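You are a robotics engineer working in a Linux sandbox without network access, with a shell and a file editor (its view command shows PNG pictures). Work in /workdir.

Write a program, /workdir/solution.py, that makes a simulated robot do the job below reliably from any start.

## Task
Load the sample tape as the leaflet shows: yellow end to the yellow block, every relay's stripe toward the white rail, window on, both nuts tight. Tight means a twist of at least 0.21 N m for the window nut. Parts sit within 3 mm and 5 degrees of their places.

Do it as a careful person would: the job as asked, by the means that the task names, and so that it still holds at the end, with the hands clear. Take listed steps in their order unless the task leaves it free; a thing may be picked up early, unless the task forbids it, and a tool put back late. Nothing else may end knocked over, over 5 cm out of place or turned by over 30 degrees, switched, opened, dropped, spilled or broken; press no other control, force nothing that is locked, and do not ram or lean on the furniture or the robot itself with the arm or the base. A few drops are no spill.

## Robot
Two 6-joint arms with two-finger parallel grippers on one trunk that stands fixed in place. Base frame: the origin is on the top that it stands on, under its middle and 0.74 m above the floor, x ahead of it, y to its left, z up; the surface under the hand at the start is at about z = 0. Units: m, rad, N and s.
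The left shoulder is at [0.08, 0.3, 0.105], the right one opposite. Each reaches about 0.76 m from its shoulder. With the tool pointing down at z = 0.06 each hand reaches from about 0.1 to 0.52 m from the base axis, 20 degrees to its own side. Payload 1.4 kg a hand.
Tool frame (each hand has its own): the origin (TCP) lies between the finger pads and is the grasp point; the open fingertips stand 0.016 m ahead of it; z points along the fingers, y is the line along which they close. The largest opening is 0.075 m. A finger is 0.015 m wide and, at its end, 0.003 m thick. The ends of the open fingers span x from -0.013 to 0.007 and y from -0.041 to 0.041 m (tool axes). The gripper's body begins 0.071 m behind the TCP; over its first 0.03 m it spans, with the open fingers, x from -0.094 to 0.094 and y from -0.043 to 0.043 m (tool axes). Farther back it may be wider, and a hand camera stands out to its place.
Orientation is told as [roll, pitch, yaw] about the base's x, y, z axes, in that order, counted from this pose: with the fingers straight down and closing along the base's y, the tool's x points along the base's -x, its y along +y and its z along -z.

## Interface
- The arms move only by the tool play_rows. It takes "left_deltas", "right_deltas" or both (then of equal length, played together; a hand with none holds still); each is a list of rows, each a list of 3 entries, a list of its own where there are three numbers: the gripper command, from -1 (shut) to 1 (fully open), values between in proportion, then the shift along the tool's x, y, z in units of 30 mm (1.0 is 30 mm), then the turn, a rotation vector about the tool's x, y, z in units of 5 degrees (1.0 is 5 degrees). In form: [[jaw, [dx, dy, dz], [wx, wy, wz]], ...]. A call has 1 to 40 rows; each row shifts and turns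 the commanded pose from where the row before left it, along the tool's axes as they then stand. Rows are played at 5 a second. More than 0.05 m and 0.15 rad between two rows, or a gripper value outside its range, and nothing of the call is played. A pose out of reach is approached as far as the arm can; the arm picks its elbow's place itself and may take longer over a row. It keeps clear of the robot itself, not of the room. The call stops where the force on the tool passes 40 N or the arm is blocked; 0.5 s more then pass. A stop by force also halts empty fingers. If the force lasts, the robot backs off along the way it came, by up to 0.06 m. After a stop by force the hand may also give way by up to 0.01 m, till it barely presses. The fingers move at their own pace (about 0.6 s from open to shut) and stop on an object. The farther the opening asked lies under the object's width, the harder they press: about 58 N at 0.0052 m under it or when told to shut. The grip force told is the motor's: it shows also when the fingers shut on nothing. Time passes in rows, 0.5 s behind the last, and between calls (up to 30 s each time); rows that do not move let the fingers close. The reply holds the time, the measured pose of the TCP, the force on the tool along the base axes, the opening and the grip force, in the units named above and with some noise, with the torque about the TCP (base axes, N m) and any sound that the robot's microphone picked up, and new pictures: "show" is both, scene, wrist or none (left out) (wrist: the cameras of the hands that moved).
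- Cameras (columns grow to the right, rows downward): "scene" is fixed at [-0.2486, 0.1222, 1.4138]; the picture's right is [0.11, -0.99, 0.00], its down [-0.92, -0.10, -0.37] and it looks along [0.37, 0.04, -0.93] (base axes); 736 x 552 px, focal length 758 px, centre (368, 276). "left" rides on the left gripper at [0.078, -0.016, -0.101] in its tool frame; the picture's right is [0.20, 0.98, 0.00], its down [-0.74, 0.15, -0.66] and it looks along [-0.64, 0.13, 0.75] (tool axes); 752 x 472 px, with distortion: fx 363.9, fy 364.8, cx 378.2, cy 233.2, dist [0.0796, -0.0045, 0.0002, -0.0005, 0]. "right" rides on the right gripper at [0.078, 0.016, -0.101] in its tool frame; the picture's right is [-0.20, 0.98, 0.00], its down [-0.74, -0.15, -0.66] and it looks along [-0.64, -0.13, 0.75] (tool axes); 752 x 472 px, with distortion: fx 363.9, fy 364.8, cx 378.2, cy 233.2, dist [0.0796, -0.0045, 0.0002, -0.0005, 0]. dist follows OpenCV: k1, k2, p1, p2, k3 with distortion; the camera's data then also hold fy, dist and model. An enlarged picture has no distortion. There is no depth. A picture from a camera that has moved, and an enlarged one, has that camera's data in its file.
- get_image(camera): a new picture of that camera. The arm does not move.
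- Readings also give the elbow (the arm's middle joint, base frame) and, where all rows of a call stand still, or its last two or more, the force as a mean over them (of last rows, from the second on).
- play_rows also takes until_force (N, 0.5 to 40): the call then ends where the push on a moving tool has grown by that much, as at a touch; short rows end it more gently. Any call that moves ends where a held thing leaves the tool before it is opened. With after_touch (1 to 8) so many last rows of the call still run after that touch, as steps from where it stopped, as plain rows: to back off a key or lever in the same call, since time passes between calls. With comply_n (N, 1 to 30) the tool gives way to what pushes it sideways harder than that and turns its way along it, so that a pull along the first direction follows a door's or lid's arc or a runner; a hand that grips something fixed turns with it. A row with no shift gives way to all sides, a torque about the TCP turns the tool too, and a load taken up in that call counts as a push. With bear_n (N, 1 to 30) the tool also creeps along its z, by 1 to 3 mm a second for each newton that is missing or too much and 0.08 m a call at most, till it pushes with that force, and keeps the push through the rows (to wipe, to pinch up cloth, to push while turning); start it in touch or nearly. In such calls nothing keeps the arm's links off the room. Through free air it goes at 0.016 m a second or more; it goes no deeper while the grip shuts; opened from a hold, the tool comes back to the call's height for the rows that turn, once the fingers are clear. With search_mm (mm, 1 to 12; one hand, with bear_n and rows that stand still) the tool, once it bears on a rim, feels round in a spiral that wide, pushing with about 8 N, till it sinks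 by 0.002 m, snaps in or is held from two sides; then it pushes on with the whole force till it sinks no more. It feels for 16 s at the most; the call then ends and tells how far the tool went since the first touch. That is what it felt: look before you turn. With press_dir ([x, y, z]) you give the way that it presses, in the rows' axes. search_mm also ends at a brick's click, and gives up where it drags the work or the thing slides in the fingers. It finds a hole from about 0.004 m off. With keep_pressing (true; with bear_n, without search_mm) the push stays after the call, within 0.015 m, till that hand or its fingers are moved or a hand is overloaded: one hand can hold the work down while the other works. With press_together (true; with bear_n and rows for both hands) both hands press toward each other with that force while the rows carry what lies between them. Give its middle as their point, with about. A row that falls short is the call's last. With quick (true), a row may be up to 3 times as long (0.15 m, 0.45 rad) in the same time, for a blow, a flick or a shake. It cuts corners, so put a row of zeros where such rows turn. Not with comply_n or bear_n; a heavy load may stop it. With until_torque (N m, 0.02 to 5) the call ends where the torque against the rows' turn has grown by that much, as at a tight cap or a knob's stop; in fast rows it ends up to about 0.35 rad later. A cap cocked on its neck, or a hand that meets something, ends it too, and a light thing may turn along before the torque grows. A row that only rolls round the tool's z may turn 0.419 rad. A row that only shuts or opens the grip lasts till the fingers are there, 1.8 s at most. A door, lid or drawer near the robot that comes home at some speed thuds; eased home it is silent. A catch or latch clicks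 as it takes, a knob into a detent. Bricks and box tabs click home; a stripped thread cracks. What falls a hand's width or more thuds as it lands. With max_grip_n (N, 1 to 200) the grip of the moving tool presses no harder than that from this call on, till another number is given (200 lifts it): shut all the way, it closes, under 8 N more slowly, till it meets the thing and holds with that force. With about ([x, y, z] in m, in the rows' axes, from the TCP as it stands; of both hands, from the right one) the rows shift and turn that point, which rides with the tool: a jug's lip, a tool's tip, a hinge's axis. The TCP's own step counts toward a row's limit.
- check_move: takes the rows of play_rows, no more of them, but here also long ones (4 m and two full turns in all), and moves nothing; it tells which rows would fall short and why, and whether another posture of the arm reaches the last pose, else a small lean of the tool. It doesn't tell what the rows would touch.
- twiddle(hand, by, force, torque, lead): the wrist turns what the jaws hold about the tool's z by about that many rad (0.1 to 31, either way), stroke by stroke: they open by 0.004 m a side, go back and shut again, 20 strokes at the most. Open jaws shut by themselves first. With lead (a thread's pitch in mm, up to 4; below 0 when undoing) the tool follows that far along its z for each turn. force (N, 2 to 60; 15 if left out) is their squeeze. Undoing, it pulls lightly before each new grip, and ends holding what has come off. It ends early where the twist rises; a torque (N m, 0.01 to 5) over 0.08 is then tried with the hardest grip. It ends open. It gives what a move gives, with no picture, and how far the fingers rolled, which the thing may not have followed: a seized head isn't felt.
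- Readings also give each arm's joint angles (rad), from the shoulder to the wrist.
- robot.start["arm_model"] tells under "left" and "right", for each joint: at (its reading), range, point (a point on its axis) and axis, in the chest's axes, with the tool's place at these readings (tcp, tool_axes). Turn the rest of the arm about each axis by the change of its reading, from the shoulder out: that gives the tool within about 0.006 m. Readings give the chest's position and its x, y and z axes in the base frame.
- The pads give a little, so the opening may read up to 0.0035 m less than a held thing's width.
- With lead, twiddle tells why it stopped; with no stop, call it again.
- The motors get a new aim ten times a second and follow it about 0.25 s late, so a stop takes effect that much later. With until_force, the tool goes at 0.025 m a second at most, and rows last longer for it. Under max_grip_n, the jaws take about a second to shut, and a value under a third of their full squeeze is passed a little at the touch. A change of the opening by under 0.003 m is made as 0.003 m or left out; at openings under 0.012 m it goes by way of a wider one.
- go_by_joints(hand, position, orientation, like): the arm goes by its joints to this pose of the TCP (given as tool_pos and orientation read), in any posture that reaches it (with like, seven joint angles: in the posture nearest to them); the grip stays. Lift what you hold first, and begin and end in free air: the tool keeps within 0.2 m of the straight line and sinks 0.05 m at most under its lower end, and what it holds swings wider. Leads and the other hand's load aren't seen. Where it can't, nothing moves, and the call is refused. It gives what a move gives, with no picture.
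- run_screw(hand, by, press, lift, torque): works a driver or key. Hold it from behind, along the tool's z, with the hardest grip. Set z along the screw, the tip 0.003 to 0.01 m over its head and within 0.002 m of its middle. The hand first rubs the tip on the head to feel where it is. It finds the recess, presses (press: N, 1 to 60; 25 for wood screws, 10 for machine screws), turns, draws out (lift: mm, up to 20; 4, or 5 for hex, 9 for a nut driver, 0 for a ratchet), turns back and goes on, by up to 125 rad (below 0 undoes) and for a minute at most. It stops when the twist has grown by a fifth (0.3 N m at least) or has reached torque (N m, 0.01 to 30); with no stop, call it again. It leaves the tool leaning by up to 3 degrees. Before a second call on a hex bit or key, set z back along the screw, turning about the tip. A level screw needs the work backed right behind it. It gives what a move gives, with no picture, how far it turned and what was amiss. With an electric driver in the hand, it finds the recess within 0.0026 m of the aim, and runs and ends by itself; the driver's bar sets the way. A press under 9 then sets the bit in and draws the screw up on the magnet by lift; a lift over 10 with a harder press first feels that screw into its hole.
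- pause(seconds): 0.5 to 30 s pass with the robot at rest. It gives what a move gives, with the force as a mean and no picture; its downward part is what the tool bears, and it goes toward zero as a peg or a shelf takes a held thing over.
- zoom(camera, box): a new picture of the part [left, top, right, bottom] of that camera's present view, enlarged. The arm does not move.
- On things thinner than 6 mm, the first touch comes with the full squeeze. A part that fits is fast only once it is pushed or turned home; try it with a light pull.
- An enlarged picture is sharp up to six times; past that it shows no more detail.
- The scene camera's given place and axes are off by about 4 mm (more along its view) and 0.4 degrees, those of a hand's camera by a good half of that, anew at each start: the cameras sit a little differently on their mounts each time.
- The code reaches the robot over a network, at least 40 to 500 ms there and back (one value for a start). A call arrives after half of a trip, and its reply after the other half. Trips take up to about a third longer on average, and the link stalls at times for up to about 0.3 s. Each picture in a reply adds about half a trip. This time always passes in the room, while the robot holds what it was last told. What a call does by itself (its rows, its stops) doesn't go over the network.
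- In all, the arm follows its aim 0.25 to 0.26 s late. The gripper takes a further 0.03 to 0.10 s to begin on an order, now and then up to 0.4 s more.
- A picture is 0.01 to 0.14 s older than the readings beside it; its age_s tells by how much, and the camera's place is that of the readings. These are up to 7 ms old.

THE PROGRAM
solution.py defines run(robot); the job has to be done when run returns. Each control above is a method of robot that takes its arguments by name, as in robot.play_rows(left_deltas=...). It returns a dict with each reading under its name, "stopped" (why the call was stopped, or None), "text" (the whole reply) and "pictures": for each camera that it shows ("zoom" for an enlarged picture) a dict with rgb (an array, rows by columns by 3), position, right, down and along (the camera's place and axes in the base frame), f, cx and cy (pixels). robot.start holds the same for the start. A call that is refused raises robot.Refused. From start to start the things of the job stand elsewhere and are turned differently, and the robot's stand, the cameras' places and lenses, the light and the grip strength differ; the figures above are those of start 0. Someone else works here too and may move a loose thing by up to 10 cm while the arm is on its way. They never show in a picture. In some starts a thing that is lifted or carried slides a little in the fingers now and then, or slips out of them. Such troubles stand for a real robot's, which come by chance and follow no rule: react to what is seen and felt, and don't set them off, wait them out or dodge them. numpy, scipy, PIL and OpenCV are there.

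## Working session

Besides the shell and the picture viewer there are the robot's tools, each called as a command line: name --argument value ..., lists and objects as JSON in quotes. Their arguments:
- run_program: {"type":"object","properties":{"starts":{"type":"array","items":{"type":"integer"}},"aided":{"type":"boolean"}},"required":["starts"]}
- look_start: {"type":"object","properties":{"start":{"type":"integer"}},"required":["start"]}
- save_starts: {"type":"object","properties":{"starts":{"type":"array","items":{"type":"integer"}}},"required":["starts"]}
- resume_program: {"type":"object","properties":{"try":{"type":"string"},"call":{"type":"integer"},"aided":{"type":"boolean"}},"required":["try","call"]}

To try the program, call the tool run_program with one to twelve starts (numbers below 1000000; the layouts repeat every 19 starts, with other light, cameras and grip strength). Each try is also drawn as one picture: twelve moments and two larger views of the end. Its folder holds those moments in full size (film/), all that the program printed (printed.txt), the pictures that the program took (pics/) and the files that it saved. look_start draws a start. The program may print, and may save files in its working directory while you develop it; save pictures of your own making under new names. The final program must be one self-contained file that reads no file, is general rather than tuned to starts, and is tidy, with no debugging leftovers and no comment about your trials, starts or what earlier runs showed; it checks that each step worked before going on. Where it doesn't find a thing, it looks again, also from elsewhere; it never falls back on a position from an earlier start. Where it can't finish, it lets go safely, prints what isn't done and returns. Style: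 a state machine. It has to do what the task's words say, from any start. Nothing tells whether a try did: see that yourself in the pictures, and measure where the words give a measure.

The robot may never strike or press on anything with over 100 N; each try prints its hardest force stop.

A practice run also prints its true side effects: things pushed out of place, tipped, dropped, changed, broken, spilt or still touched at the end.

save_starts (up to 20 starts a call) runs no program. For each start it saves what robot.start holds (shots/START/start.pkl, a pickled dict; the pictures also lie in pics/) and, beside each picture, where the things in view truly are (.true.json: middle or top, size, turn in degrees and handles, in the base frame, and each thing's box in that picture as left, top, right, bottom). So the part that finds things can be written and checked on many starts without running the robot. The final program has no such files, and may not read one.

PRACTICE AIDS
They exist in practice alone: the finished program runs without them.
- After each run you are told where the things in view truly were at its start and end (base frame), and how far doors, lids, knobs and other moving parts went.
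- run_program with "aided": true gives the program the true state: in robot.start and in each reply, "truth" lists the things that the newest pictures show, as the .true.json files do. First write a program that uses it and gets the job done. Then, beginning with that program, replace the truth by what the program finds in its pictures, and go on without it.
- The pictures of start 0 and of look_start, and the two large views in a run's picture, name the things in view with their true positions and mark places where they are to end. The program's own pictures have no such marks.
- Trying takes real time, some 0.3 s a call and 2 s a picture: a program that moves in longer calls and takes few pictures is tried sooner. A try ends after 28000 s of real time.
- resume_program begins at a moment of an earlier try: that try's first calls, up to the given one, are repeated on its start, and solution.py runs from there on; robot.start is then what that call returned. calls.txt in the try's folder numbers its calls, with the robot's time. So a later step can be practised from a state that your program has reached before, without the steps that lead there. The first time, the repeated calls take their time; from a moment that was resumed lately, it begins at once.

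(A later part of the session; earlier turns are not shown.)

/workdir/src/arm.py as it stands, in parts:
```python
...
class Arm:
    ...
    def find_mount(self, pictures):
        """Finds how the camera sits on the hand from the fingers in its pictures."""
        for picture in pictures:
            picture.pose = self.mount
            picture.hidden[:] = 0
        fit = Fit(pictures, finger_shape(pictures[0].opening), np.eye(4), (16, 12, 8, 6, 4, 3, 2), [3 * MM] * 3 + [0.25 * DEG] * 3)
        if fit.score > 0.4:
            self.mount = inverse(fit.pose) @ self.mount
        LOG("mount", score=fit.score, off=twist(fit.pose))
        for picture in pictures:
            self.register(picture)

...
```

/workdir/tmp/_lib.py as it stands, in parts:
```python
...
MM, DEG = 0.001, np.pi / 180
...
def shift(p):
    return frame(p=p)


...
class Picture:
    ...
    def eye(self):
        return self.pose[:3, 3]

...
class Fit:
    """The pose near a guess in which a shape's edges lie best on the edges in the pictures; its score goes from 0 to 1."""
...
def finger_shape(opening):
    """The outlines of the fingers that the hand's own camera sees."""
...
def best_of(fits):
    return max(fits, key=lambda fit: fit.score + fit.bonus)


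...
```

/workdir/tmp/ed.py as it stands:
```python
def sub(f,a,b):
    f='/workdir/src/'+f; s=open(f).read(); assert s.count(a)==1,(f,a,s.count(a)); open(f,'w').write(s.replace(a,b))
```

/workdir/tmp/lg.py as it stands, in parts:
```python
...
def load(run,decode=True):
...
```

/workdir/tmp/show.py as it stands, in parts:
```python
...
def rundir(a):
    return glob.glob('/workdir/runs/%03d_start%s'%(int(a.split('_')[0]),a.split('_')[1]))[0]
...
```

```bash
cd /workdir/tmp; python - <<'E'
from ed import sub
sub('arm.py','''        fit = Fit(pictures, finger_shape(pictures[0].opening), np.eye(4), (16, 12, 8, 6, 4, 3, 2), [3 * MM] * 3 + [0.25 * DEG] * 3)
''','''        shape, guesses = finger_shape(pictures[0].opening), shift(4 * MM * np.mgrid[-1:2, -1:2, -1:2].reshape(3, -1).T)
        fit = best_of(Fit(pictures, shape, guess, (16, 12, 8, 6, 4, 3, 2), [4 * MM] * 3 + [0.25 * DEG] * 3) for guess in guesses)
''')
E
python show.py 20_42 328 358 2>/dev/null | cut -c1-130; cat > tr2.py <<'E'
from show import *
n=0; a,b=int(sys.argv[3]),int(sys.argv[4]); s=sys.argv[2]
for nm,kw,r in load(rundir(sys.argv[1])):
    if nm not in('note','start'):
        n+=1
        if a<=n<=b and nm!='zoom': print(n,nm,len(kw.get(s+'_deltas',[])),np.array(r[s+'_tool_pos'])*1000,np.array(r[s+'_contact_force']),'%.1f'%(r[s+'_opening']*1000))
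E
python tr2.py 20_42 left 340 356; python show.py -p 20_42 346,352,358 3 .66
```

```text
328 537s  RELAY (355 -47 18 y-95 t0) score=0.82 approach
328 537s  grasp
330 539s step off[1.2 -0.1 -11.0|0.0 0.0 -0.5] push=0.90
331 540s step off[1.2 -0.3 -1.2|0.0 0.0 -0.1] push=1.20
332 541s step off[0.9 -1.3 3.5|0.0 0.0 0.1] push=0.00
333 542s step off[-0.3 0.0 1.7|0.0 0.0 0.2] push=-0.80
334 543s closed opening=15.1 width=15.0 off[0.0 0.1 -1.5|-0.5 0.4 0.1]
336 544s  RELAY (352 -45 44 y-95 t1) score=0.75 held off[0.3 -0.1 -1.7|-0.4 -0.2 0.0]
336 544s  bring
338 548s  RELAY (332 243 80 y-90 t0) score=0.84 held off[0.7 -0.1 -2.3|-0.2 -0.1 0.2]
339 548s  FILLED_JIG (287 229 -1 y-89 t1) score=0.76 wide
339 548s  STRIP (287 229 15 y-90 t1) score=0.84 pockets off[0.1 0.1 16.0|-0.0 -0.1 -0.1]
339 548s  insert
341 551s step off[2.1 -1.9 -7.3|0.0 0.0 0.2] push=0.70
342 551s step off[-0.3 -0.3 -4.7|0.0 0.0 0.1] push=0.00
343 552s step off[-0.3 0.6 -3.1|0.0 0.0 -0.0] push=1.10
344 553s step off[0.2 0.1 -1.2|0.0 0.0 -0.1] push=0.30
345 554s step off[-0.2 0.2 -0.9|0.0 0.0 -0.0] push=1.30
346 554s  RELAY (287 240 51 y-90 t0) score=0.77 held off[0.9 -0.2 -2.6|0.0 -0.1 0.2]
346 554s  FILLED_JIG (286 229 -1 y-89 t1) score=0.63 site off[0.5 -0.3 -0.2|-0.3 -0.2 0.2]
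346 554s  STRIP (287 229 15 y-89 t1) score=0.73 pockets off[0.0 0.0 16.0|-0.0 -0.1 -0.1]
346 554s miss off[0.3 0.1 25.9|0.6 -0.6 -0.2]
346 554s step off[-0.0 0.1 -4.8|0.0 0.0 0.2] push=1.30
347 555s step off[0.5 0.1 -1.5|0.0 0.0 0.1] push=0.30
348 556s step off[0.1 0.1 -0.7|0.0 0.0 0.1] push=1.30
348 556s step off[0.0 0.1 -7.4|0.0 0.0 0.1] push=1.30
349 556s step off[-0.0 0.1 -3.5|0.0 0.0 0.0] push=0.40
350 557s step off[-0.2 0.1 -1.5|0.0 0.0 -0.1] push=-0.30
351 558s step off[-0.4 -0.5 -0.0|0.0 0.0 -0.1] push=0.70
352 558s  RELAY (288 241 40 y-89 t0) score=0.82 held off[0.8 -0.2 -2.4|-0.1 -0.2 0.2]
352 558s  FILLED_JIG (287 229 -1 y-89 t1) score=0.48 site off[-0.0 0.1 -0.0|-0.0 -0.0 0.3]
352 558s  STRIP (287 229 15 y-89 t1) score=0.71 pockets off[0.0 0.2 16.0|-0.0 -0.1 0.1]
352 558s miss off[-0.0 0.4 14.0|-0.0 -0.4 -0.2]
352 558s step off[-0.4 -0.2 -1.7|0.0 0.0 0.2] push=0.70
353 559s step off[0.5 -0.6 1.0|0.0 0.0 0.0] push=1.80
353 559s miss off[-0.5 -0.5 11.3|-0.0 -0.4 -0.1]
355 561s  check
357 563s  FILLED_JIG (286 230 -0 y-90 t0) score=0.57 wide
357 563s  STRIP (286 230 16 y-90 t1) score=0.49 pockets off[0.1 0.4 16.0|-0.0 -0.1 0.1]
358 563s  RELAY (284 240 32 y-90 t0) score=0.51 check off[1.7 -2.6 5.3|0.2 -0.0 -0.0] right_way=True
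340 play_rows 5 [ 287.4  241.9   84.7] [ 1.6  0.2  0.1] 15.1
341 play_rows 1 [ 285.9  242.1   75.6] [ 1.3  0.9  0.7] 15.1
342 play_rows 1 [ 288.3  240.4   73. ] [-1.5 -0.2  0. ] 15.1
343 play_rows 1 [ 288.3  239.5   71.5] [ 0.8  0.   1.1] 15.1
344 play_rows 1 [ 287.9  240.    69.5] [ 0.5 -0.2  0.3] 15.1
345 play_rows 1 [ 288.3  239.9   69.2] [ 0.7 -0.6  1.3] 15.1
347 play_rows 1 [ 287.8  239.9   65.8] [-0.3  0.   0.3] 15.1
348 play_rows 1 [ 288.2  239.9   65. ] [ 0.9  0.   1.3] 15.1
349 play_rows 1 [ 288.3  239.9   61.1] [ 0.   1.   0.4] 15.1
350 play_rows 1 [ 288.5  239.9   59.1] [-1.   0.6 -0.3] 15.1
351 play_rows 1 [ 288.7  240.5   57.6] [ 0.2  0.   0.7] 15.1
353 play_rows 1 [ 287.8  240.9   54.9] [-0.1 -0.4  1.8] 15.1
354 play_rows 1 [ 287.8  242.9   55.2] [ 0.7 -0.5  2.3] 27.0
355 play_rows 4 [ 284.6  244.4   84.6] [-0.4 -1.  -1.1] 27.0
356 play_rows 6 [ 288.6  223.9   94.3] [-1.2  1.3 -0.4] 74.9
```

View /workdir/tmp/a.png

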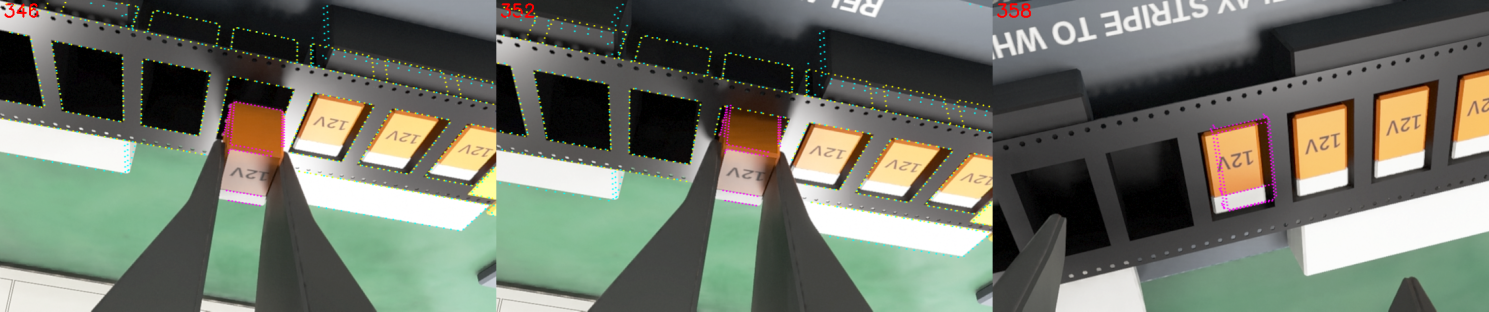

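```bash
cd /workdir/tmp; for s in 40 47; do python show.py 20_$s 2>/dev/null | grep -v "step off\|stroke\|pockets\|site\|held\|miss\|wide\|closed\|calib" > o$s.txt; grep -n "DROP\|trouble\|found relay" o$s.txt | cut -c1-330 | head -16; done
```

```text
10:79 168s found relay things=[(np.float64(1.2), [0.342, -0.147, 0.012], 0), (np.float64(1.19), [0.393, -0.306, 0.012], 0), (np.float64(1.19), [0.198, -0.018, 0.012], 0), (np.float64(1.18), [0.342, -0.21, 0.012], 0), (np.float64(1.15), [0.273, -0.285, 0.012], 0), (np.float64(1.12), [0.18, -0.249, 0.012], 0), (np.float64(1.12), [
66:236 414s DROP relay (338 -156 61 y-97 t149)
67:236 414s trouble test drop of the relay
70:244 423s found relay things=[(np.float64(1.09), [0.339, -0.15, 0.012], 0), (np.float64(1.01), [0.336, -0.219, 0.046], 0), (np.float64(0.97), [0.282, -0.279, 0.046], 0), (np.float64(0.85), [0.189, -0.249, 0.046], 0), (np.float64(0.79), [0.267, -0.267, 0.012], 0), (np.float64(0.64), [0.357, -0.216, 0.012], 0), (np.float64(0.41)
88:293 508s DROP relay (335 -216 62 y-168 t165)
89:293 508s trouble test drop of the relay
92:301 518s found relay things=[(np.float64(1.15), [0.339, -0.213, 0.012], 0), (np.float64(0.85), [0.276, -0.267, 0.012], 0), (np.float64(0.82), [0.384, -0.3, 0.046], 0), (np.float64(0.7), [0.273, -0.288, 0.046], 0), (np.float64(0.63), [0.189, -0.261, 0.046], 0), (np.float64(0.52), [0.18, -0.231, 0.012], 0), (np.float64(0.52), [
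125:391 661s DROP relay (329 117 110 y90 t178)
126:391 661s trouble test drop of the relay
129:399 669s found relay things=[(np.float64(1.03), [0.279, 0.168, 0.046], 0), (np.float64(1.01), [0.279, 0.192, 0.046], 0), (np.float64(0.65), [0.279, 0.147, 0.046], 0), (np.float64(0.54), [0.273, 0.225, 0.046], 0), (np.float64(0.49), [0.261, 0.258, 0.046], 0), (np.float64(0.45), [0.333, 0.123, 0.012], 0), (np.float64(0.43), [0
133:407 692s found relay things=[(np.float64(0.95), [0.282, 0.168, 0.046], 0), (np.float64(0.79), [0.276, 0.225, 0.046], 0), (np.float64(0.62), [0.297, 0.237, 0.046], 0), (np.float64(0.61), [0.282, 0.189, 0.046], 0), (np.float64(0.46), [0.339, 0.123, 0.012], 0), (np.float64(0.29), [0.261, 0.264, 0.046], 0), (np.float64(0.23), [0
137:415 715s found relay things=[(np.float64(1.05), [0.276, 0.18, 0.046], 0), (np.float64(0.86), [0.276, 0.222, 0.046], 0), (np.float64(0.53), [0.276, 0.201, 0.046], 0), (np.float64(0.44), [0.297, 0.246, 0.046], 0), (np.float64(0.34), [0.276, 0.15, 0.046], 0), (np.float64(0.34), [0.333, 0.126, 0.012], 0), (np.float64(0.31), [0.3
187:576 962s found relay things=[(np.float64(1.11), [0.279, 0.072, 0.046], 0), (np.float64(1.09), [0.279, 0.093, 0.046], 0), (np.float64(1.09), [0.279, 0.141, 0.046], 0), (np.float64(0.72), [0.279, 0.186, 0.046], 0), (np.float64(0.71), [0.279, 0.165, 0.046], 0), (np.float64(0.41), [0.72, 0.438, 0.012], 0), (np.float64(0.37), [0.
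193:585 1010s found relay things=[(np.float64(0.93), [0.282, 0.219, 0.046], 0), (np.float64(0.63), [0.279, 0.189, 0.046], 0), (np.float64(0.49), [0.273, 0.12, 0.046], 0), (np.float64(0.35), [0.273, 0.075, 0.046], 0), (np.float64(0.2), [0.258, 0.243, 0.046], 0), (np.float64(0.17), [0.303, 0.255, 0.046], 0), (np.float64(0.1), [0.3
197:593 1034s found relay things=[(np.float64(0.98), [0.279, 0.132, 0.046], 0), (np.float64(0.96), [0.282, 0.207, 0.046], 0), (np.float64(0.81), [0.282, 0.228, 0.046], 0), (np.float64(0.68), [0.282, 0.162, 0.046], 0), (np.float64(0.6), [0.282, 0.183, 0.046], 0), (np.float64(0.39), [0.264, 0.255, 0.046], 0), (np.float64(0.21), [0
206:605 1070s found relay things=[(np.float64(0.8), [0.285, 0.234, 0.046], 0), (np.float64(0.62), [0.273, 0.216, 0.046], 0), (np.float64(0.43), [0.267, 0.126, 0.046], 0), (np.float64(0.42), [0.264, 0.243, 0.046], 0), (np.float64(0.36), [0.333, 0.123, 0.012], 0), (np.float64(0.26), [0.267, 0.066, 0.046], 0), (np.float64(0.17), [0
10:78 176s found relay things=[(np.float64(1.21), [0.333, 0.171, 0.012], 0), (np.float64(1.16), [0.303, -0.108, 0.012], 0), (np.float64(1.15), [0.303, -0.171, 0.012], 0), (np.float64(1.14), [0.267, -0.006, 0.012], 0), (np.float64(1.13), [0.378, -0.27, 0.012], 0), (np.float64(1.11), [0.228, -0.243, 0.012], 0), (np.float64(1.11), 
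19:90 226s DROP strip (217 493 54 y-114 t179)
20:90 226s trouble test drop of the strip
42:150 304s DROP relay (301 244 111 y96 t179)
43:150 304s trouble test drop of the relay
46:157 316s found relay things=[(np.float64(0.64), [0.348, 0.093, 0.012], 0), (np.float64(0.6), [0.249, 0.27, 0.046], 0), (np.float64(0.59), [0.27, 0.285, 0.046], 0), (np.float64(0.26), [0.249, 0.309, 0.046], 0), (np.float64(0.25), [0.231, 0.294, 0.046], 0), (np.float64(0.22), [0.204, 0.291, 0.012], 0), (np.float64(0.14), [0.27,
50:165 336s found relay things=[(np.float64(0.66), [0.438, -0.045, 0.012], 0), (np.float64(0.54), [0.447, -0.06, 0.046], 0), (np.float64(0.52), [0.276, 0.009, 0.046], 0), (np.float64(0.42), [0.282, 0.006, 0.012], 0), (np.float64(0.32), [0.345, 0.087, 0.012], 0), (np.float64(0.32), [0.27, 0.276, 0.046], 0), (np.float64(0.2), [0.2
54:173 355s found relay things=[(np.float64(1.06), [0.27, -0.012, 0.046], 0), (np.float64(0.95), [0.465, -0.117, 0.046], 0), (np.float64(0.92), [0.438, -0.066, 0.046], 0), (np.float64(0.88), [0.477, -0.111, 0.012], 0), (np.float64(0.81), [0.45, -0.051, 0.012], 0), (np.float64(0.78), [0.282, -0.009, 0.012], 0), (np.float64(0.77),
115:327 587s DROP relay (297 -177 64 y-170 t150)
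116:327 587s trouble test drop of the relay
119:335 596s found relay things=[(np.float64(1.09), [0.303, -0.174, 0.012], 0), (np.float64(1.03), [0.225, -0.234, 0.046], 0), (np.float64(0.93), [0.459, -0.123, 0.012], 0), (np.float64(0.84), [0.231, -0.225, 0.012], 0), (np.float64(0.78), [0.369, -0.255, 0.046], 0), (np.float64(0.16), [0.396, -0.279, 0.012], 0), (np.float64(0.1
148:416 727s DROP relay (233 -241 69 y-98 t165)
149:416 727s trouble test drop of the relay
152:424 737s found relay things=[(np.float64(1.06), [0.231, -0.243, 0.012], 0), (np.float64(0.79), [0.24, -0.225, 0.012], 0), (np.float64(0.55), [0.369, -0.282, 0.046], 0), (np.float64(0.16), [0.363, -0.276, 0.012], 0), (np.float64(0.12), [0.396, -0.27, 0.012], 0), (np.float64(0.05), [0.177, -0.165, 0.012], 0), (np.float64(0.04)
160:435 756s trouble this grip does not reach the place of relay 6
190:562 942s found relay things=[(np.float64(1.12), [0.243, 0.234, 0.046], 0), (np.float64(1.09), [0.24, 0.21, 0.046], 0), (np.float64(1.01), [0.225, 0.108, 0.046], 0), (np.float64(0.77), [0.246, 0.267, 0.046], 0), (np.float64(0.74), [0.231, 0.309, 0.046], 0), (np.float64(0.41), [0.273, 0.294, 0.046], 0), (np.float64(0.39), [0.3
```

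```bash
cd /workdir && ls && wc -l src/*.py
```

```text
build.sh
old
pics
runs
shots
solution.py
src
start0
tmp
   299 src/arm.py
    45 src/dev.py
    29 src/devlog.py
    31 src/exp1.py
    35 src/exp2.py
    29 src/exp3.py
    40 src/exp4.py
    36 src/exp5.py
    72 src/exp6.py
    42 src/exp_arm.py
    52 src/hand.py
   105 src/hunt.py
   471 src/job.py
   152 src/kin.py
   161 src/parts.py
   106 src/plan.py
   125 src/rec.py
   289 src/vis.py
     6 src/x1.py
     0 src/x2.py
    46 src/x3.py
    16 src/x4.py
    21 src/x5.py
  2208 total
```

```bash
cd /workdir && cat src/job.py
```

```text
# ---------------------------------------------------------------- the job

PATIENCE = 80                      # states that one step of the leaflet may take
WORK_RADIUS = 0.68                 # about the jig, where parts are looked for
TOUCH = 3.0                        # N
SNUG, TIGHT, ENOUGH = 0.2, 0.45, 0.3   # N m as read at the wrist, whose friction adds up to 0.09 to the nut's twist


class Job:
    """The state machine: each state is a method that returns the next one."""

    def __init__(self, robot):
        self.robot, self.room = robot, Room()
        self.arms = [Arm(robot, side, self.room) for side in ("left", "right")]
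        self.jig = Thing(JIG, np.eye(4))
        self.seats = leaflet_steps(self.jig)
        self.arm = self.seat = self.thing = self.plan = None
        self.patience, self.mishaps, self.eyes = PATIENCE, 0, []
        self.surveys, self.pictures, self.sightings = 0, [], []

    def run(self, state):
        while state and self.patience:
            self.patience -= 1
            LOG("state", name=state.__name__)
            try:
                state = state()
            except Trouble as trouble:
                LOG("trouble", text=str(trouble))
                print("Trying again after this:", trouble)
                state = self.recover
        self.retire()

    # ---- helpers

    def use(self, arm):
        """One arm works at a time while the other is parked."""
        for other in self.arms:
            if other is not arm and self.arm in (None, other):
                other.travel(PARKED)
        self.arm = arm

    def loose(self, kind):
        seated = [seat.thing for seat in self.seats]
        return [thing for thing in self.room.things if thing.kind is kind and thing not in seated]

    def beside(self, thing):
        """The things near a thing that may hide parts of it."""
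        return [other for other in self.room.things[1:] if other is not thing
                and length(other.place - thing.place) < (other.kind.size + thing.kind.size) / 2 + 0.04]

    def view(self, place, distances):
        """Brings a hand's camera to a clear view of a place, from another side than lately."""
        arms = sorted(self.arms, key=lambda arm: length(place - arm.kin.base) - 0.1 * (arm is self.arm))
        for arm in [self.arm] if self.arm.held else arms:
            arm.jaw = 0.0 if arm.held else FULL_OPENING
            q, eyes, cramped = arm.viewpoints(place, distances)
            if len(q):
                slant = np.arccos(unit(eyes - place)[:, 2])
                cost = cramped + 2 * np.abs(slant - 27 * DEG) + 0.4 * np.abs(q - arm.q).max(1) + 4 * length(eyes - place)
                best = np.argmin(cost + sum(np.exp(-length(eyes - eye) / 0.06) for eye in self.eyes[-4:]))
                self.eyes.append(eyes[best])
                self.use(arm)
                return arm.travel(q[best])
        raise Trouble("there is no clear view of %s" % place.round(2))

    def view_thing(self):
        self.view(self.thing.place, (0.19, 0.23, 0.28) if self.thing.kind.small else (0.26, 0.33))

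    def close_up(self):
        if self.arm.held:
            self.thing.pose = self.arm.pose @ self.arm.in_hand
        return self.arm.look(self.thing.place, 0.09 if self.thing.kind.small else 0.3)

    def feel(self, picture):
        """Finds how the held thing sits in the fingers, where it may have slid or swung."""
        arm, thing = self.arm, self.thing
        options = dict(others=self.beside(thing), lit=False, slack=(3 * MM, MM, 3 * MM, DEG, 3 * DEG, DEG), axes=arm.in_hand[:3, :3])
        guesses = picture.tool @ spin(EY, DEG * np.array([0, -5, 5, -11, 11, -18, 18]), PAD) @ arm.in_hand
        fit = refine(picture, thing.kind, guesses[0], 1.5, **options)
        if fit.score < 0.88 * thing.score:
            fit = best_fit(picture, thing.kind, [fit.pose] + [slid(picture, thing.kind, guess, 8) for guess in guesses], 3, **options)
        LOG("fit", kind=thing.kind.tag, pose=fit.pose, score=fit.score, step="held", off=twist(inverse(picture.tool) @ fit.pose @ self.plan.grip), others=[(o.kind.tag, o.pose) for o in self.beside(thing)])
        if fit.score < thing.kind.belief - 0.1:
            raise Trouble("the %s is not seen in the fingers" % thing.kind.name)
        if thing.distance:
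            fit.pose[:3, 3] = picture.eye + thing.distance * unit(fit.pose[:3, 3] - picture.eye)
        thing.pose, thing.score, arm.in_hand = fit.pose, fit.score, inverse(picture.tool) @ fit.pose

    def let_go(self):
        arm = self.arm
        self.thing.pose = arm.pose @ arm.in_hand
        arm.fingers(arm.opening + 0.012)
        arm.held = None
        arm.rise()

    def place_jig(self, pose):
        """Moves the jig, and what is seated in it, to where it was seen."""
        for seat in self.seats:
            if seat.thing:
                seat.thing.pose = pose @ inverse(self.jig.pose) @ seat.thing.pose
        self.jig.pose = pose

    def find_jig(self):
        """Finds the jig, and the strip if a relay is to go into it, in the camera's whole view. False if it is not there."""
        picture, jig, others = self.arm.look(), self.jig, self.beside(self.jig)
        flat = shift(jig.place * [1, 1, 0]) @ spin(EZ, heading(jig.pose))
        guesses = [flat] + [slid(picture, jig.kind, flat @ spin(EZ, a * DEG), 11, others) for a in (0, -2, 2)]
        fit = best_fit(picture, jig.kind, guesses, 4, others, slack=(5 * MM, 5 * MM, 1.5 * MM, 0.3 * DEG, 0.3 * DEG, 2 * DEG))
        LOG("fit", kind=jig.kind.tag, pose=fit.pose, score=fit.score, step="wide", others=[(o.kind.tag, o.pose) for o in others])
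        if fit.score > jig.kind.belief:
            self.place_jig(fit.pose)
            self.find_pockets(picture, MM)
        return fit.score > jig.kind.belief

    def find_pockets(self, picture, play):
        """Finds where the strip lies within the play that the jig gives it."""
        if self.thing.kind is RELAY:
            strip = self.seat.base
            slack = (play, play, 0.1 * MM, 0.05 * DEG, 0.05 * DEG, play / 0.15)
            fit = refine(picture, STRIP, strip.pose, 2 * play / MM, [self.thing], slack=slack)
            LOG("fit", kind="STRIP", pose=fit.pose, score=fit.score, step="pockets", off=twist(inverse(self.jig.pose) @ fit.pose), others=[("RELAY", self.thing.pose)])
            if fit.score > 0.3:
                strip.thing.pose = fit.pose

    def over(self, height):
        """The tool's pose that has the held thing so high over its seat."""
        return self.seat.poses(height)[self.plan.twin] @ inverse(self.arm.in_hand)

    def deepest(self):
        """The height over its seat down to which the fingers can take the held thing."""
        heights = self.seat.release + np.arange(0, 0.008, 0.0005)
        tips = carry(np.array([self.over(height) for height in heights])[:, None], hand_points(self.arm.opening)[0])
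        return heights[np.argmax(self.room.gap(tips, [self.thing]).min(1) > 0.5 * MM)]

    def sight(self, anchor):
        """Finds the held thing and its seat in one picture; returns how high over its place the thing's foot is at most."""
        picture = self.close_up()
        self.feel(picture)
        kind, others, slack = self.jig.kind, self.beside(self.jig), np.array([0.7 * MM, 0.7 * MM, 0.2 * MM, 0.06 * DEG, 0.06 * DEG, 0.2 * DEG])
        near = refine(picture, kind, anchor, 2, others, slack=slack)
        far = refine(picture, kind, slid(picture, kind, anchor, 9, others), 2, others, slack=3 * slack)
        fit = far if far.score > near.score + 0.05 else near
        LOG("fit", kind=kind.tag, pose=fit.pose, score=fit.score, step="site", off=twist(inverse(anchor) @ fit.pose), others=[(o.kind.tag, o.pose) for o in others])
        self.place_jig(fit.pose)
        self.find_pockets(picture, 0.5 * MM)
        LOG("miss", off=twist(inverse(self.seat.poses()[self.plan.twin]) @ self.thing.pose))
        return self.seat.misfit(self.thing.pose)[1]

    # ---- states: looking over the table

    def survey(self):
        """Sweeps each hand's camera over the table and finds the jig in the pictures."""
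        jig, body, calibrated = self.jig, self.room.things[:1], self.jig in self.room.things
        self.surveys, self.pictures, self.sightings, self.thing, self.plan = self.surveys + 1, [], [], None, None
        for arm in self.arms:
            self.use(arm)
            arm.jaw = FULL_OPENING
            for sweep in SWEEPS - DEG * np.array([(self.surveys - 1) % 3 * 8, 0, 0, 0, 0, 0]):
                pictures = [arm.travel(q) or arm.look() for q in sweep]
                if not calibrated and len(self.pictures) % SWEEPS[..., 0].size == 0:
                    arm.find_mount(pictures)
                for _, guess in hunt(pictures, jig.kind, 0, body, 1, within(AHEAD, 0.45)):
                    self.sightings += filter(None, (sighting(picture, jig.kind, guess, body) for picture in pictures))
                self.pictures += pictures
        if len(self.sightings) < 2:
            raise Trouble("the jig is not in sight")
        best = max(self.sightings, key=lambda fit: fit.score * fit.count).pose
        self.place_jig(shift(best[:3, 3] * [1, 1, 0]) @ spin(EZ, heading(best)))
        return self.take_stock if calibrated else self.gauge

    def gauge(self):
        """Finds how far each arm's readings are off, by looking at the jig from postures that differ as much as possible."""
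        jig, room = self.jig, self.room
        self.recalibrate()
        room.things[1:] = [jig] + find_leaflet(self.pictures, room.things[:1])
        for arm in self.arms[::-1]:
            self.use(arm)
            q, eyes, cramped = arm.viewpoints(jig.place + 0.03 * EZ, (0.22, 0.3, 0.4))
            q, used = q[(cramped == 0) & (unit(eyes - jig.place)[:, 2] > 0.6)], [SWEEPS[0, 0]]
            for _ in range(min(len(q), 6)):
                novelty = np.min([length((q - other) * [1, 1, 1, 1.5, 1.5, 0.6]) for other in used], 0)
                used.append(q[np.argmax(novelty)])
                arm.travel(used[-1])
                self.sightings += filter(None, [sighting(arm.look(), jig.kind, jig.pose, room.things[:1])])
                calibrate(self.arms, self.sightings, jig)
        self.recalibrate()
        return self.take_stock

    def recalibrate(self):
        calibrate(self.arms, self.sightings, self.jig)
        for picture in self.pictures:
            picture.arm.register(picture)

    def take_stock(self):
        """Finds the leaflet, and as many parts of each kind as are still needed, in the pictures of the survey."""
        room, seated = self.room, [seat.thing for seat in self.seats]
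        room.things[2:] = [thing for thing in room.things if thing in seated] + find_leaflet(self.pictures, room.things[:2])
        for kind in (STRIP, WINDOW, RELAY, NUT):
            needed = sum(seat.kind is kind and not seat.thing for seat in self.seats)
            if needed:
                room.things += find_parts(self.pictures, kind, room, self.jig.place, WORK_RADIUS, self.surveys > 1)[:needed]
        self.pictures, self.sightings = [], []
        return self.choose

    def search(self):
        """Looks round the place where a thing is missed, and gives it up if that has not helped before."""
        thing, room, pictures = self.thing, self.room, []
        thing.doubts += 1
        room.things.remove(thing)
        if thing.doubts > 3:
            room.blanks.append(thing.place)
            return self.choose
        for _ in range(3):
            self.view(thing.place, (0.3, 0.36))
            pictures.append(self.arm.look())
        for found in find_parts(pictures, thing.kind, room, thing.place, 0.2, True)[:1]:
            thing.pose = found.pose
            room.things.append(thing)
            return self.inspect
        return self.choose

    def seek_jig(self):
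        """Looks round the place where the jig is missed."""
        jig, others = self.jig, [thing for thing in self.room.things if thing.kind in (BODY, LEAFLET)]
        for _ in range(4):
            self.view(jig.place + 0.03 * EZ, (0.3, 0.36))
            picture = self.arm.look()
            for fit in filter(None, (sighting(picture, jig.kind, guess, others) for _, guess in hunt([picture], jig.kind, 0, others, 2, within(jig.place, 0.2)))):
                LOG("fit", kind=jig.kind.tag, pose=fit.pose, score=fit.score, step="seek", others=[])
                self.place_jig(fit.pose)
                return self.bring if self.arm.held else self.choose
        raise Trouble("the jig is not where it was")

    # ---- states: fetching a part

    def choose(self):
        """Takes up the leaflet's next step, with a part that is near the jig and has given the least trouble."""
        seat = next((seat for seat in self.seats if not seat.done), None)
        if seat is not self.seat:
            self.seat, self.patience, self.mishaps = seat, PATIENCE, 0
        if not seat:
            return None
        parts = sorted(self.loose(seat.kind), key=lambda thing: length(thing.place - self.jig.place) + len(thing.spoiled) // 2)
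        self.thing, self.plan = seat.thing or next(iter(parts), None), None
        return self.check if seat.thing else self.inspect if self.thing else self.survey

    def inspect(self):
        thing = self.thing
        self.view_thing()
        fit = recognise(self.close_up(), thing, self.beside(thing))
        LOG("fit", kind=thing.kind.tag, pose=fit.pose, score=fit.score, step="inspect", others=[(o.kind.tag, o.pose) for o in self.beside(thing)])
        if fit.score < thing.kind.belief:
            return self.search
        thing.pose = fit.pose
        if self.seat.holds(fit.pose) and any(apart(fit.pose, twin)[1] < 20 * DEG for twin in self.seat.poses()):
            self.seat.thing = thing
            return self.check
        return self.approach

    def approach(self):
        """Plans a grip, brings the hand before the thing and makes sure that it is still there."""
        thing = self.thing
        self.plan = plan = Plan(self.arms, thing, self.seat)
        LOG("plan", side=plan.arm.side, choice=plan.choice, cost=plan.cost, rest=plan.rest)
        if np.isinf(plan.cost):
            raise Trouble("no hand can take the %s" % thing.kind.name)
        self.use(plan.arm)
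        plan.arm.jaw = plan.width + FINGER_ROOM
        plan.arm.travel(thing.pose @ plan.grip @ BACK_OFF)
        fit = recognise(self.close_up(), thing, self.beside(thing), anew=False)
        LOG("fit", kind=thing.kind.tag, pose=fit.pose, score=fit.score, step="approach", others=[(o.kind.tag, o.pose) for o in self.beside(thing)])
        if fit.score < thing.kind.belief:
            thing.spoiled.append(plan.choice)
            return self.inspect if len(thing.spoiled) % 2 else self.search
        pose = min(fit.pose @ thing.kind.twins, key=lambda twin: apart(twin, thing.pose)[1])
        distance, angle = apart(pose, thing.pose)
        thing.pose = pose
        return self.grasp if distance < 0.012 and angle < 17 * DEG else self.approach

    def grasp(self):
        arm, thing, kind = self.arm, self.thing, self.thing.kind
        goal = thing.pose @ self.plan.grip
        arm.glide(goal @ shift(-0.018 * EZ))
        most = arm.push + 3 * TOUCH
        for back in (0.009, 0.003, 0, 0, 0):
            arm.follow(goal @ shift(-back * EZ))
            miss = arm.miss(goal)
            LOG("step", off=np.r_[miss[:3], 0, 0, miss[3]], push=arm.push)
            if arm.push > most:
                raise Trouble("the fingers meet something at the %s" % kind.name)
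            if not back and length(miss[:2]) < 1.5 * MM and miss[2] > -MM:
                break
        arm.fingers(0.0, max_grip_n=200)
        arm.in_hand = inverse(arm.pose) @ thing.pose
        LOG("closed", opening=arm.opening, width=self.plan.width, off=twist(arm.in_hand @ self.plan.grip))
        if not -0.005 < arm.opening - self.plan.width < 0.003:
            raise Trouble("the %s is not between the fingers" % kind.name)
        arm.held, arm.in_hand[1, 3], thing.score, thing.distance, thing.doubts = thing, 0, np.inf, None, 0
        arm.rise()
        self.feel(self.close_up())
        return self.bring if self.plan.rest is None else self.set_down

    def set_down(self):
        """Puts the thing down on the table, to take it anew."""
        arm = self.arm
        goal = self.plan.rest @ self.plan.grip
        goal[2, 3] -= self.thing.kind.foot(goal @ arm.in_hand)
        arm.travel(LIFT @ goal)
        arm.glide(shift(0.016 * EZ) @ goal)
        arm.sink(shift(-0.005 * EZ) @ goal, arm.push + TOUCH)
        self.let_go()
        self.thing.pose, self.plan, self.thing.spoiled = levelled(self.thing.pose), None, []
        return self.inspect

    # ---- states: seating a part

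    def bring(self):
        """Carries the thing to the jig, and looks at that from beside the seat, where the thing does not hide it."""
        arm, across = self.arm, self.jig.pose[:3, 1]
        above = self.over(max(self.seat.entry + 0.015, 0.07 - self.thing.kind.foot(self.seat.poses()[0])))
        across = across * np.sign(across @ rotate(above, arm.mount[:3, 3]))
        views = shift(np.outer((-0.05, 0.07, -0.03, 0), across)) @ above
        views = views[np.isfinite(arm.strain(views)) & (arm.spare(views) > 0.005)]
        if not len(views):
            raise Trouble("this grip does not reach the place of %s" % self.seat.name)
        arm.travel(views[0])
        self.feel(self.close_up())
        return self.insert if self.find_jig() else self.seek_jig

    def insert(self):
        """Lowers the thing through the rim of its seat, rubbing it in if it catches there, and on as far as the fingers go."""
        arm, seat, thing, anchor = self.arm, self.seat, self.thing, self.jig.pose
        for _ in range(4):
            if np.isinf(arm.strain(self.over(seat.entry))):
                break
            arm.glide(self.over(seat.entry + 0.022))
            arm.glide(self.over(seat.entry + 0.012))
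            most = arm.push + TOUCH
            arm.sink(self.over(seat.entry + 0.005), most + TOUCH)
            most = (most + arm.push + TOUCH) / 2
            self.sight(anchor)
            arm.sink(self.over(seat.entry + 0.0015), most, thing.kind.size)
            through = arm.work_in(self.over(max(seat.entry - 0.0065, self.deepest() + 0.0015)), most)
            above = self.sight(anchor) - seat.entry
            if through and above < -0.002:
                arm.sink(self.over(self.deepest()), most)
                LOG("miss", off=twist(inverse(self.seat.poses()[self.plan.twin]) @ arm.pose @ arm.in_hand))
                self.let_go()
                seat.thing, thing.pose = thing, seat.poses()[self.plan.twin]
                return self.check
            if thing.kind.small and not through:
                # It stands on the rim, and that tells its distance from the camera better than its size in a picture does.
                sight = carry(arm.pose, arm.mount[:3, 3]) - thing.place
                thing.distance = length(sight) * (1 + (above - MM) / sight[2])
                LOG("range", above=above, distance=thing.distance, was=length(sight))
        raise Trouble("%s does not go into its place" % seat.name)

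    def check(self):
        """Looks whether the thing sits as it should; if not, it counts as loose again."""
        seat, thing = self.seat, self.seat.thing
        self.thing, kind = thing, thing.kind
        for _ in range(3):
            self.view_thing()
            if not self.find_jig():
                return self.seek_jig
            picture, others = self.close_up(), self.beside(thing)
            guesses = [seat.poses(height)[0] for height in ((0, 0.004, 0.008) if kind is NUT else (0,))]
            fit = best_fit(picture, kind, guesses, 2.5, others, slack=[3 * MM] * 3 + [DEG, DEG, 3 * DEG])
            right_way = kind is not STRIP or yellow_ends(picture, fit.pose, others)[0] > 0.3
            LOG("fit", kind=kind.tag, pose=fit.pose, score=fit.score, step="check", off=twist(inverse(seat.poses()[0]) @ fit.pose), right_way=right_way, others=[(o.kind.tag, o.pose) for o in others])
            if fit.score > kind.belief and seat.holds(fit.pose) and right_way:
                if kind is NUT and not (seat.tight and seat.misfit(fit.pose)[1] < 0.005):
                    return self.tighten
                if seat.whole:
                    self.jig.kind = seat.whole
                    self.room.things.remove(thing)
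                seat.done = True
                return self.choose
        seat.thing, seat.tight = None, False
        raise Trouble("%s does not sit in its place" % seat.name)

    def stroke(self, arm):
        """The tool's poses for the longest clockwise turn that an arm can give the nut."""
        arm.jaw = NUT.widths[0] + FINGER_ROOM
        poses = self.seat.poses(-0.002)[0] @ spin(EZ, np.arange(90) * -8 * DEG) @ frame(TOOL_DOWN) @ shift(-TIP[2] * EZ)
        fine = (arm.strain(poses) < 0.5) & (arm.strain(LIFT @ poses) < 0.55) & (arm.spare(poses, self.thing) > 0.003)
        return poses[max(np.split(np.arange(len(poses)), np.flatnonzero(~fine)), key=len)[1:]]

    def pull(self):
        """Turns the gripped nut on in small steps till it is tight or the fingers slide round it; returns the twist reached."""
        arm, twists = self.arm, [0, 0]
        while len(twists) < 16 and np.mean(twists[-2:]) <= TIGHT:
            arm.play([arm.aim @ spin(EZ, 2 * DEG)])
            twists.append(arm.twist)
        LOG("pull", twists=np.round(twists[2:], 2).tolist())
        return np.convolve(twists, [0.5, 0.5]).max()

    def tighten(self):
        """Turns the nut down in strokes until the twist rises, then on in small steps to its full twist."""
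        arm, stroke = max(((arm, self.stroke(arm)) for arm in self.arms), key=lambda pair: len(pair[1]) + 8 * (pair[0] is self.arm))
        if len(stroke) < 6:
            raise Trouble("no hand can turn %s" % self.seat.name)
        self.use(arm)
        self.plan, aims, wide = None, arm.kin.tool(arm.joints(stroke)), arm.jaw
        arm.travel(LIFT @ stroke[0])
        snug, pulls = False, []
        for left in range(500 // len(stroke), -1, -1):
            arm.glide(stroke[0])
            arm.follow(stroke[0])
            arm.fingers(0.0, max_grip_n=200)
            LOG("stroke", left=left, opening=arm.opening, off=np.r_[arm.miss(stroke[0])[:3], 0, 0, 0], n=len(stroke))
            if abs(arm.opening - NUT.widths[0]) > 0.005:
                raise Trouble("the nut is not between the fingers")
            if snug or not left:
                pulls.append(self.pull())
                snug = pulls[-1] > ENOUGH
            else:
                snug = not arm.play(aims, until_torque=SNUG)
            arm.fingers(wide)
            self.seat.tight = max(pulls, default=0) > ENOUGH
            if self.seat.tight and (max(pulls) > TIGHT or len(pulls) > 2):
                break
            here = np.argmin(length(arm.joints(stroke) - arm.q))
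            arm.play(aims[here::-1][::2], quick=True)
        arm.rise()
        return self.check

    # ---- states: when something is amiss

    def recover(self):
        """Takes the hand out of the way, puts down what it still holds, and has the step taken up again."""
        arm = self.arm
        self.mishaps += 1
        if arm.held and arm.opening > self.plan.width / 2:
            return self.put_aside
        arm.fingers(min(max(arm.jaw, arm.opening + 0.012), FULL_OPENING))
        if arm.held:
            self.thing.pose = levelled(arm.pose @ arm.in_hand)
            self.thing.pose[2, 3] -= self.thing.kind.foot(self.thing.pose)
        lost, arm.held = arm.held, None
        if arm.pose[2, 3] < 0.11:
            arm.rise()
        if self.plan:
            self.thing.spoiled.append(self.plan.choice)
        if lost:
            return self.search
        return self.choose if self.thing and self.mishaps % 4 else self.survey

    def put_aside(self):
        arm, (_, yaw, pitch) = self.arm, self.plan.choice
        if arm.pose[2, 3] < 0.11:
            arm.rise()
        rests = resting_poses(self.arms, self.thing)
        costs = efforts(arm, self.thing, rests)[:, yaw, pitch] + lean(rests)
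        if not np.isfinite(costs).any():
            raise Trouble("there is no room to put the %s down" % self.thing.kind.name)
        self.plan.rest = rests[np.argmin(costs)]
        return self.set_down

    def retire(self):
        """Puts down what is still held, takes the hands clear and tells what is not done."""
        with suppress(Trouble):
            if self.arm.held:
                self.put_aside()()
        with suppress(Trouble):
            self.arm.fingers(FULL_OPENING)
            self.arm.travel(PARKED)
        undone = [seat.name for seat in self.seats if not seat.done]
        print("Not done: " + ", ".join(undone) + "." if undone else "The tape is loaded, the window is on and both nuts are tight.")
```

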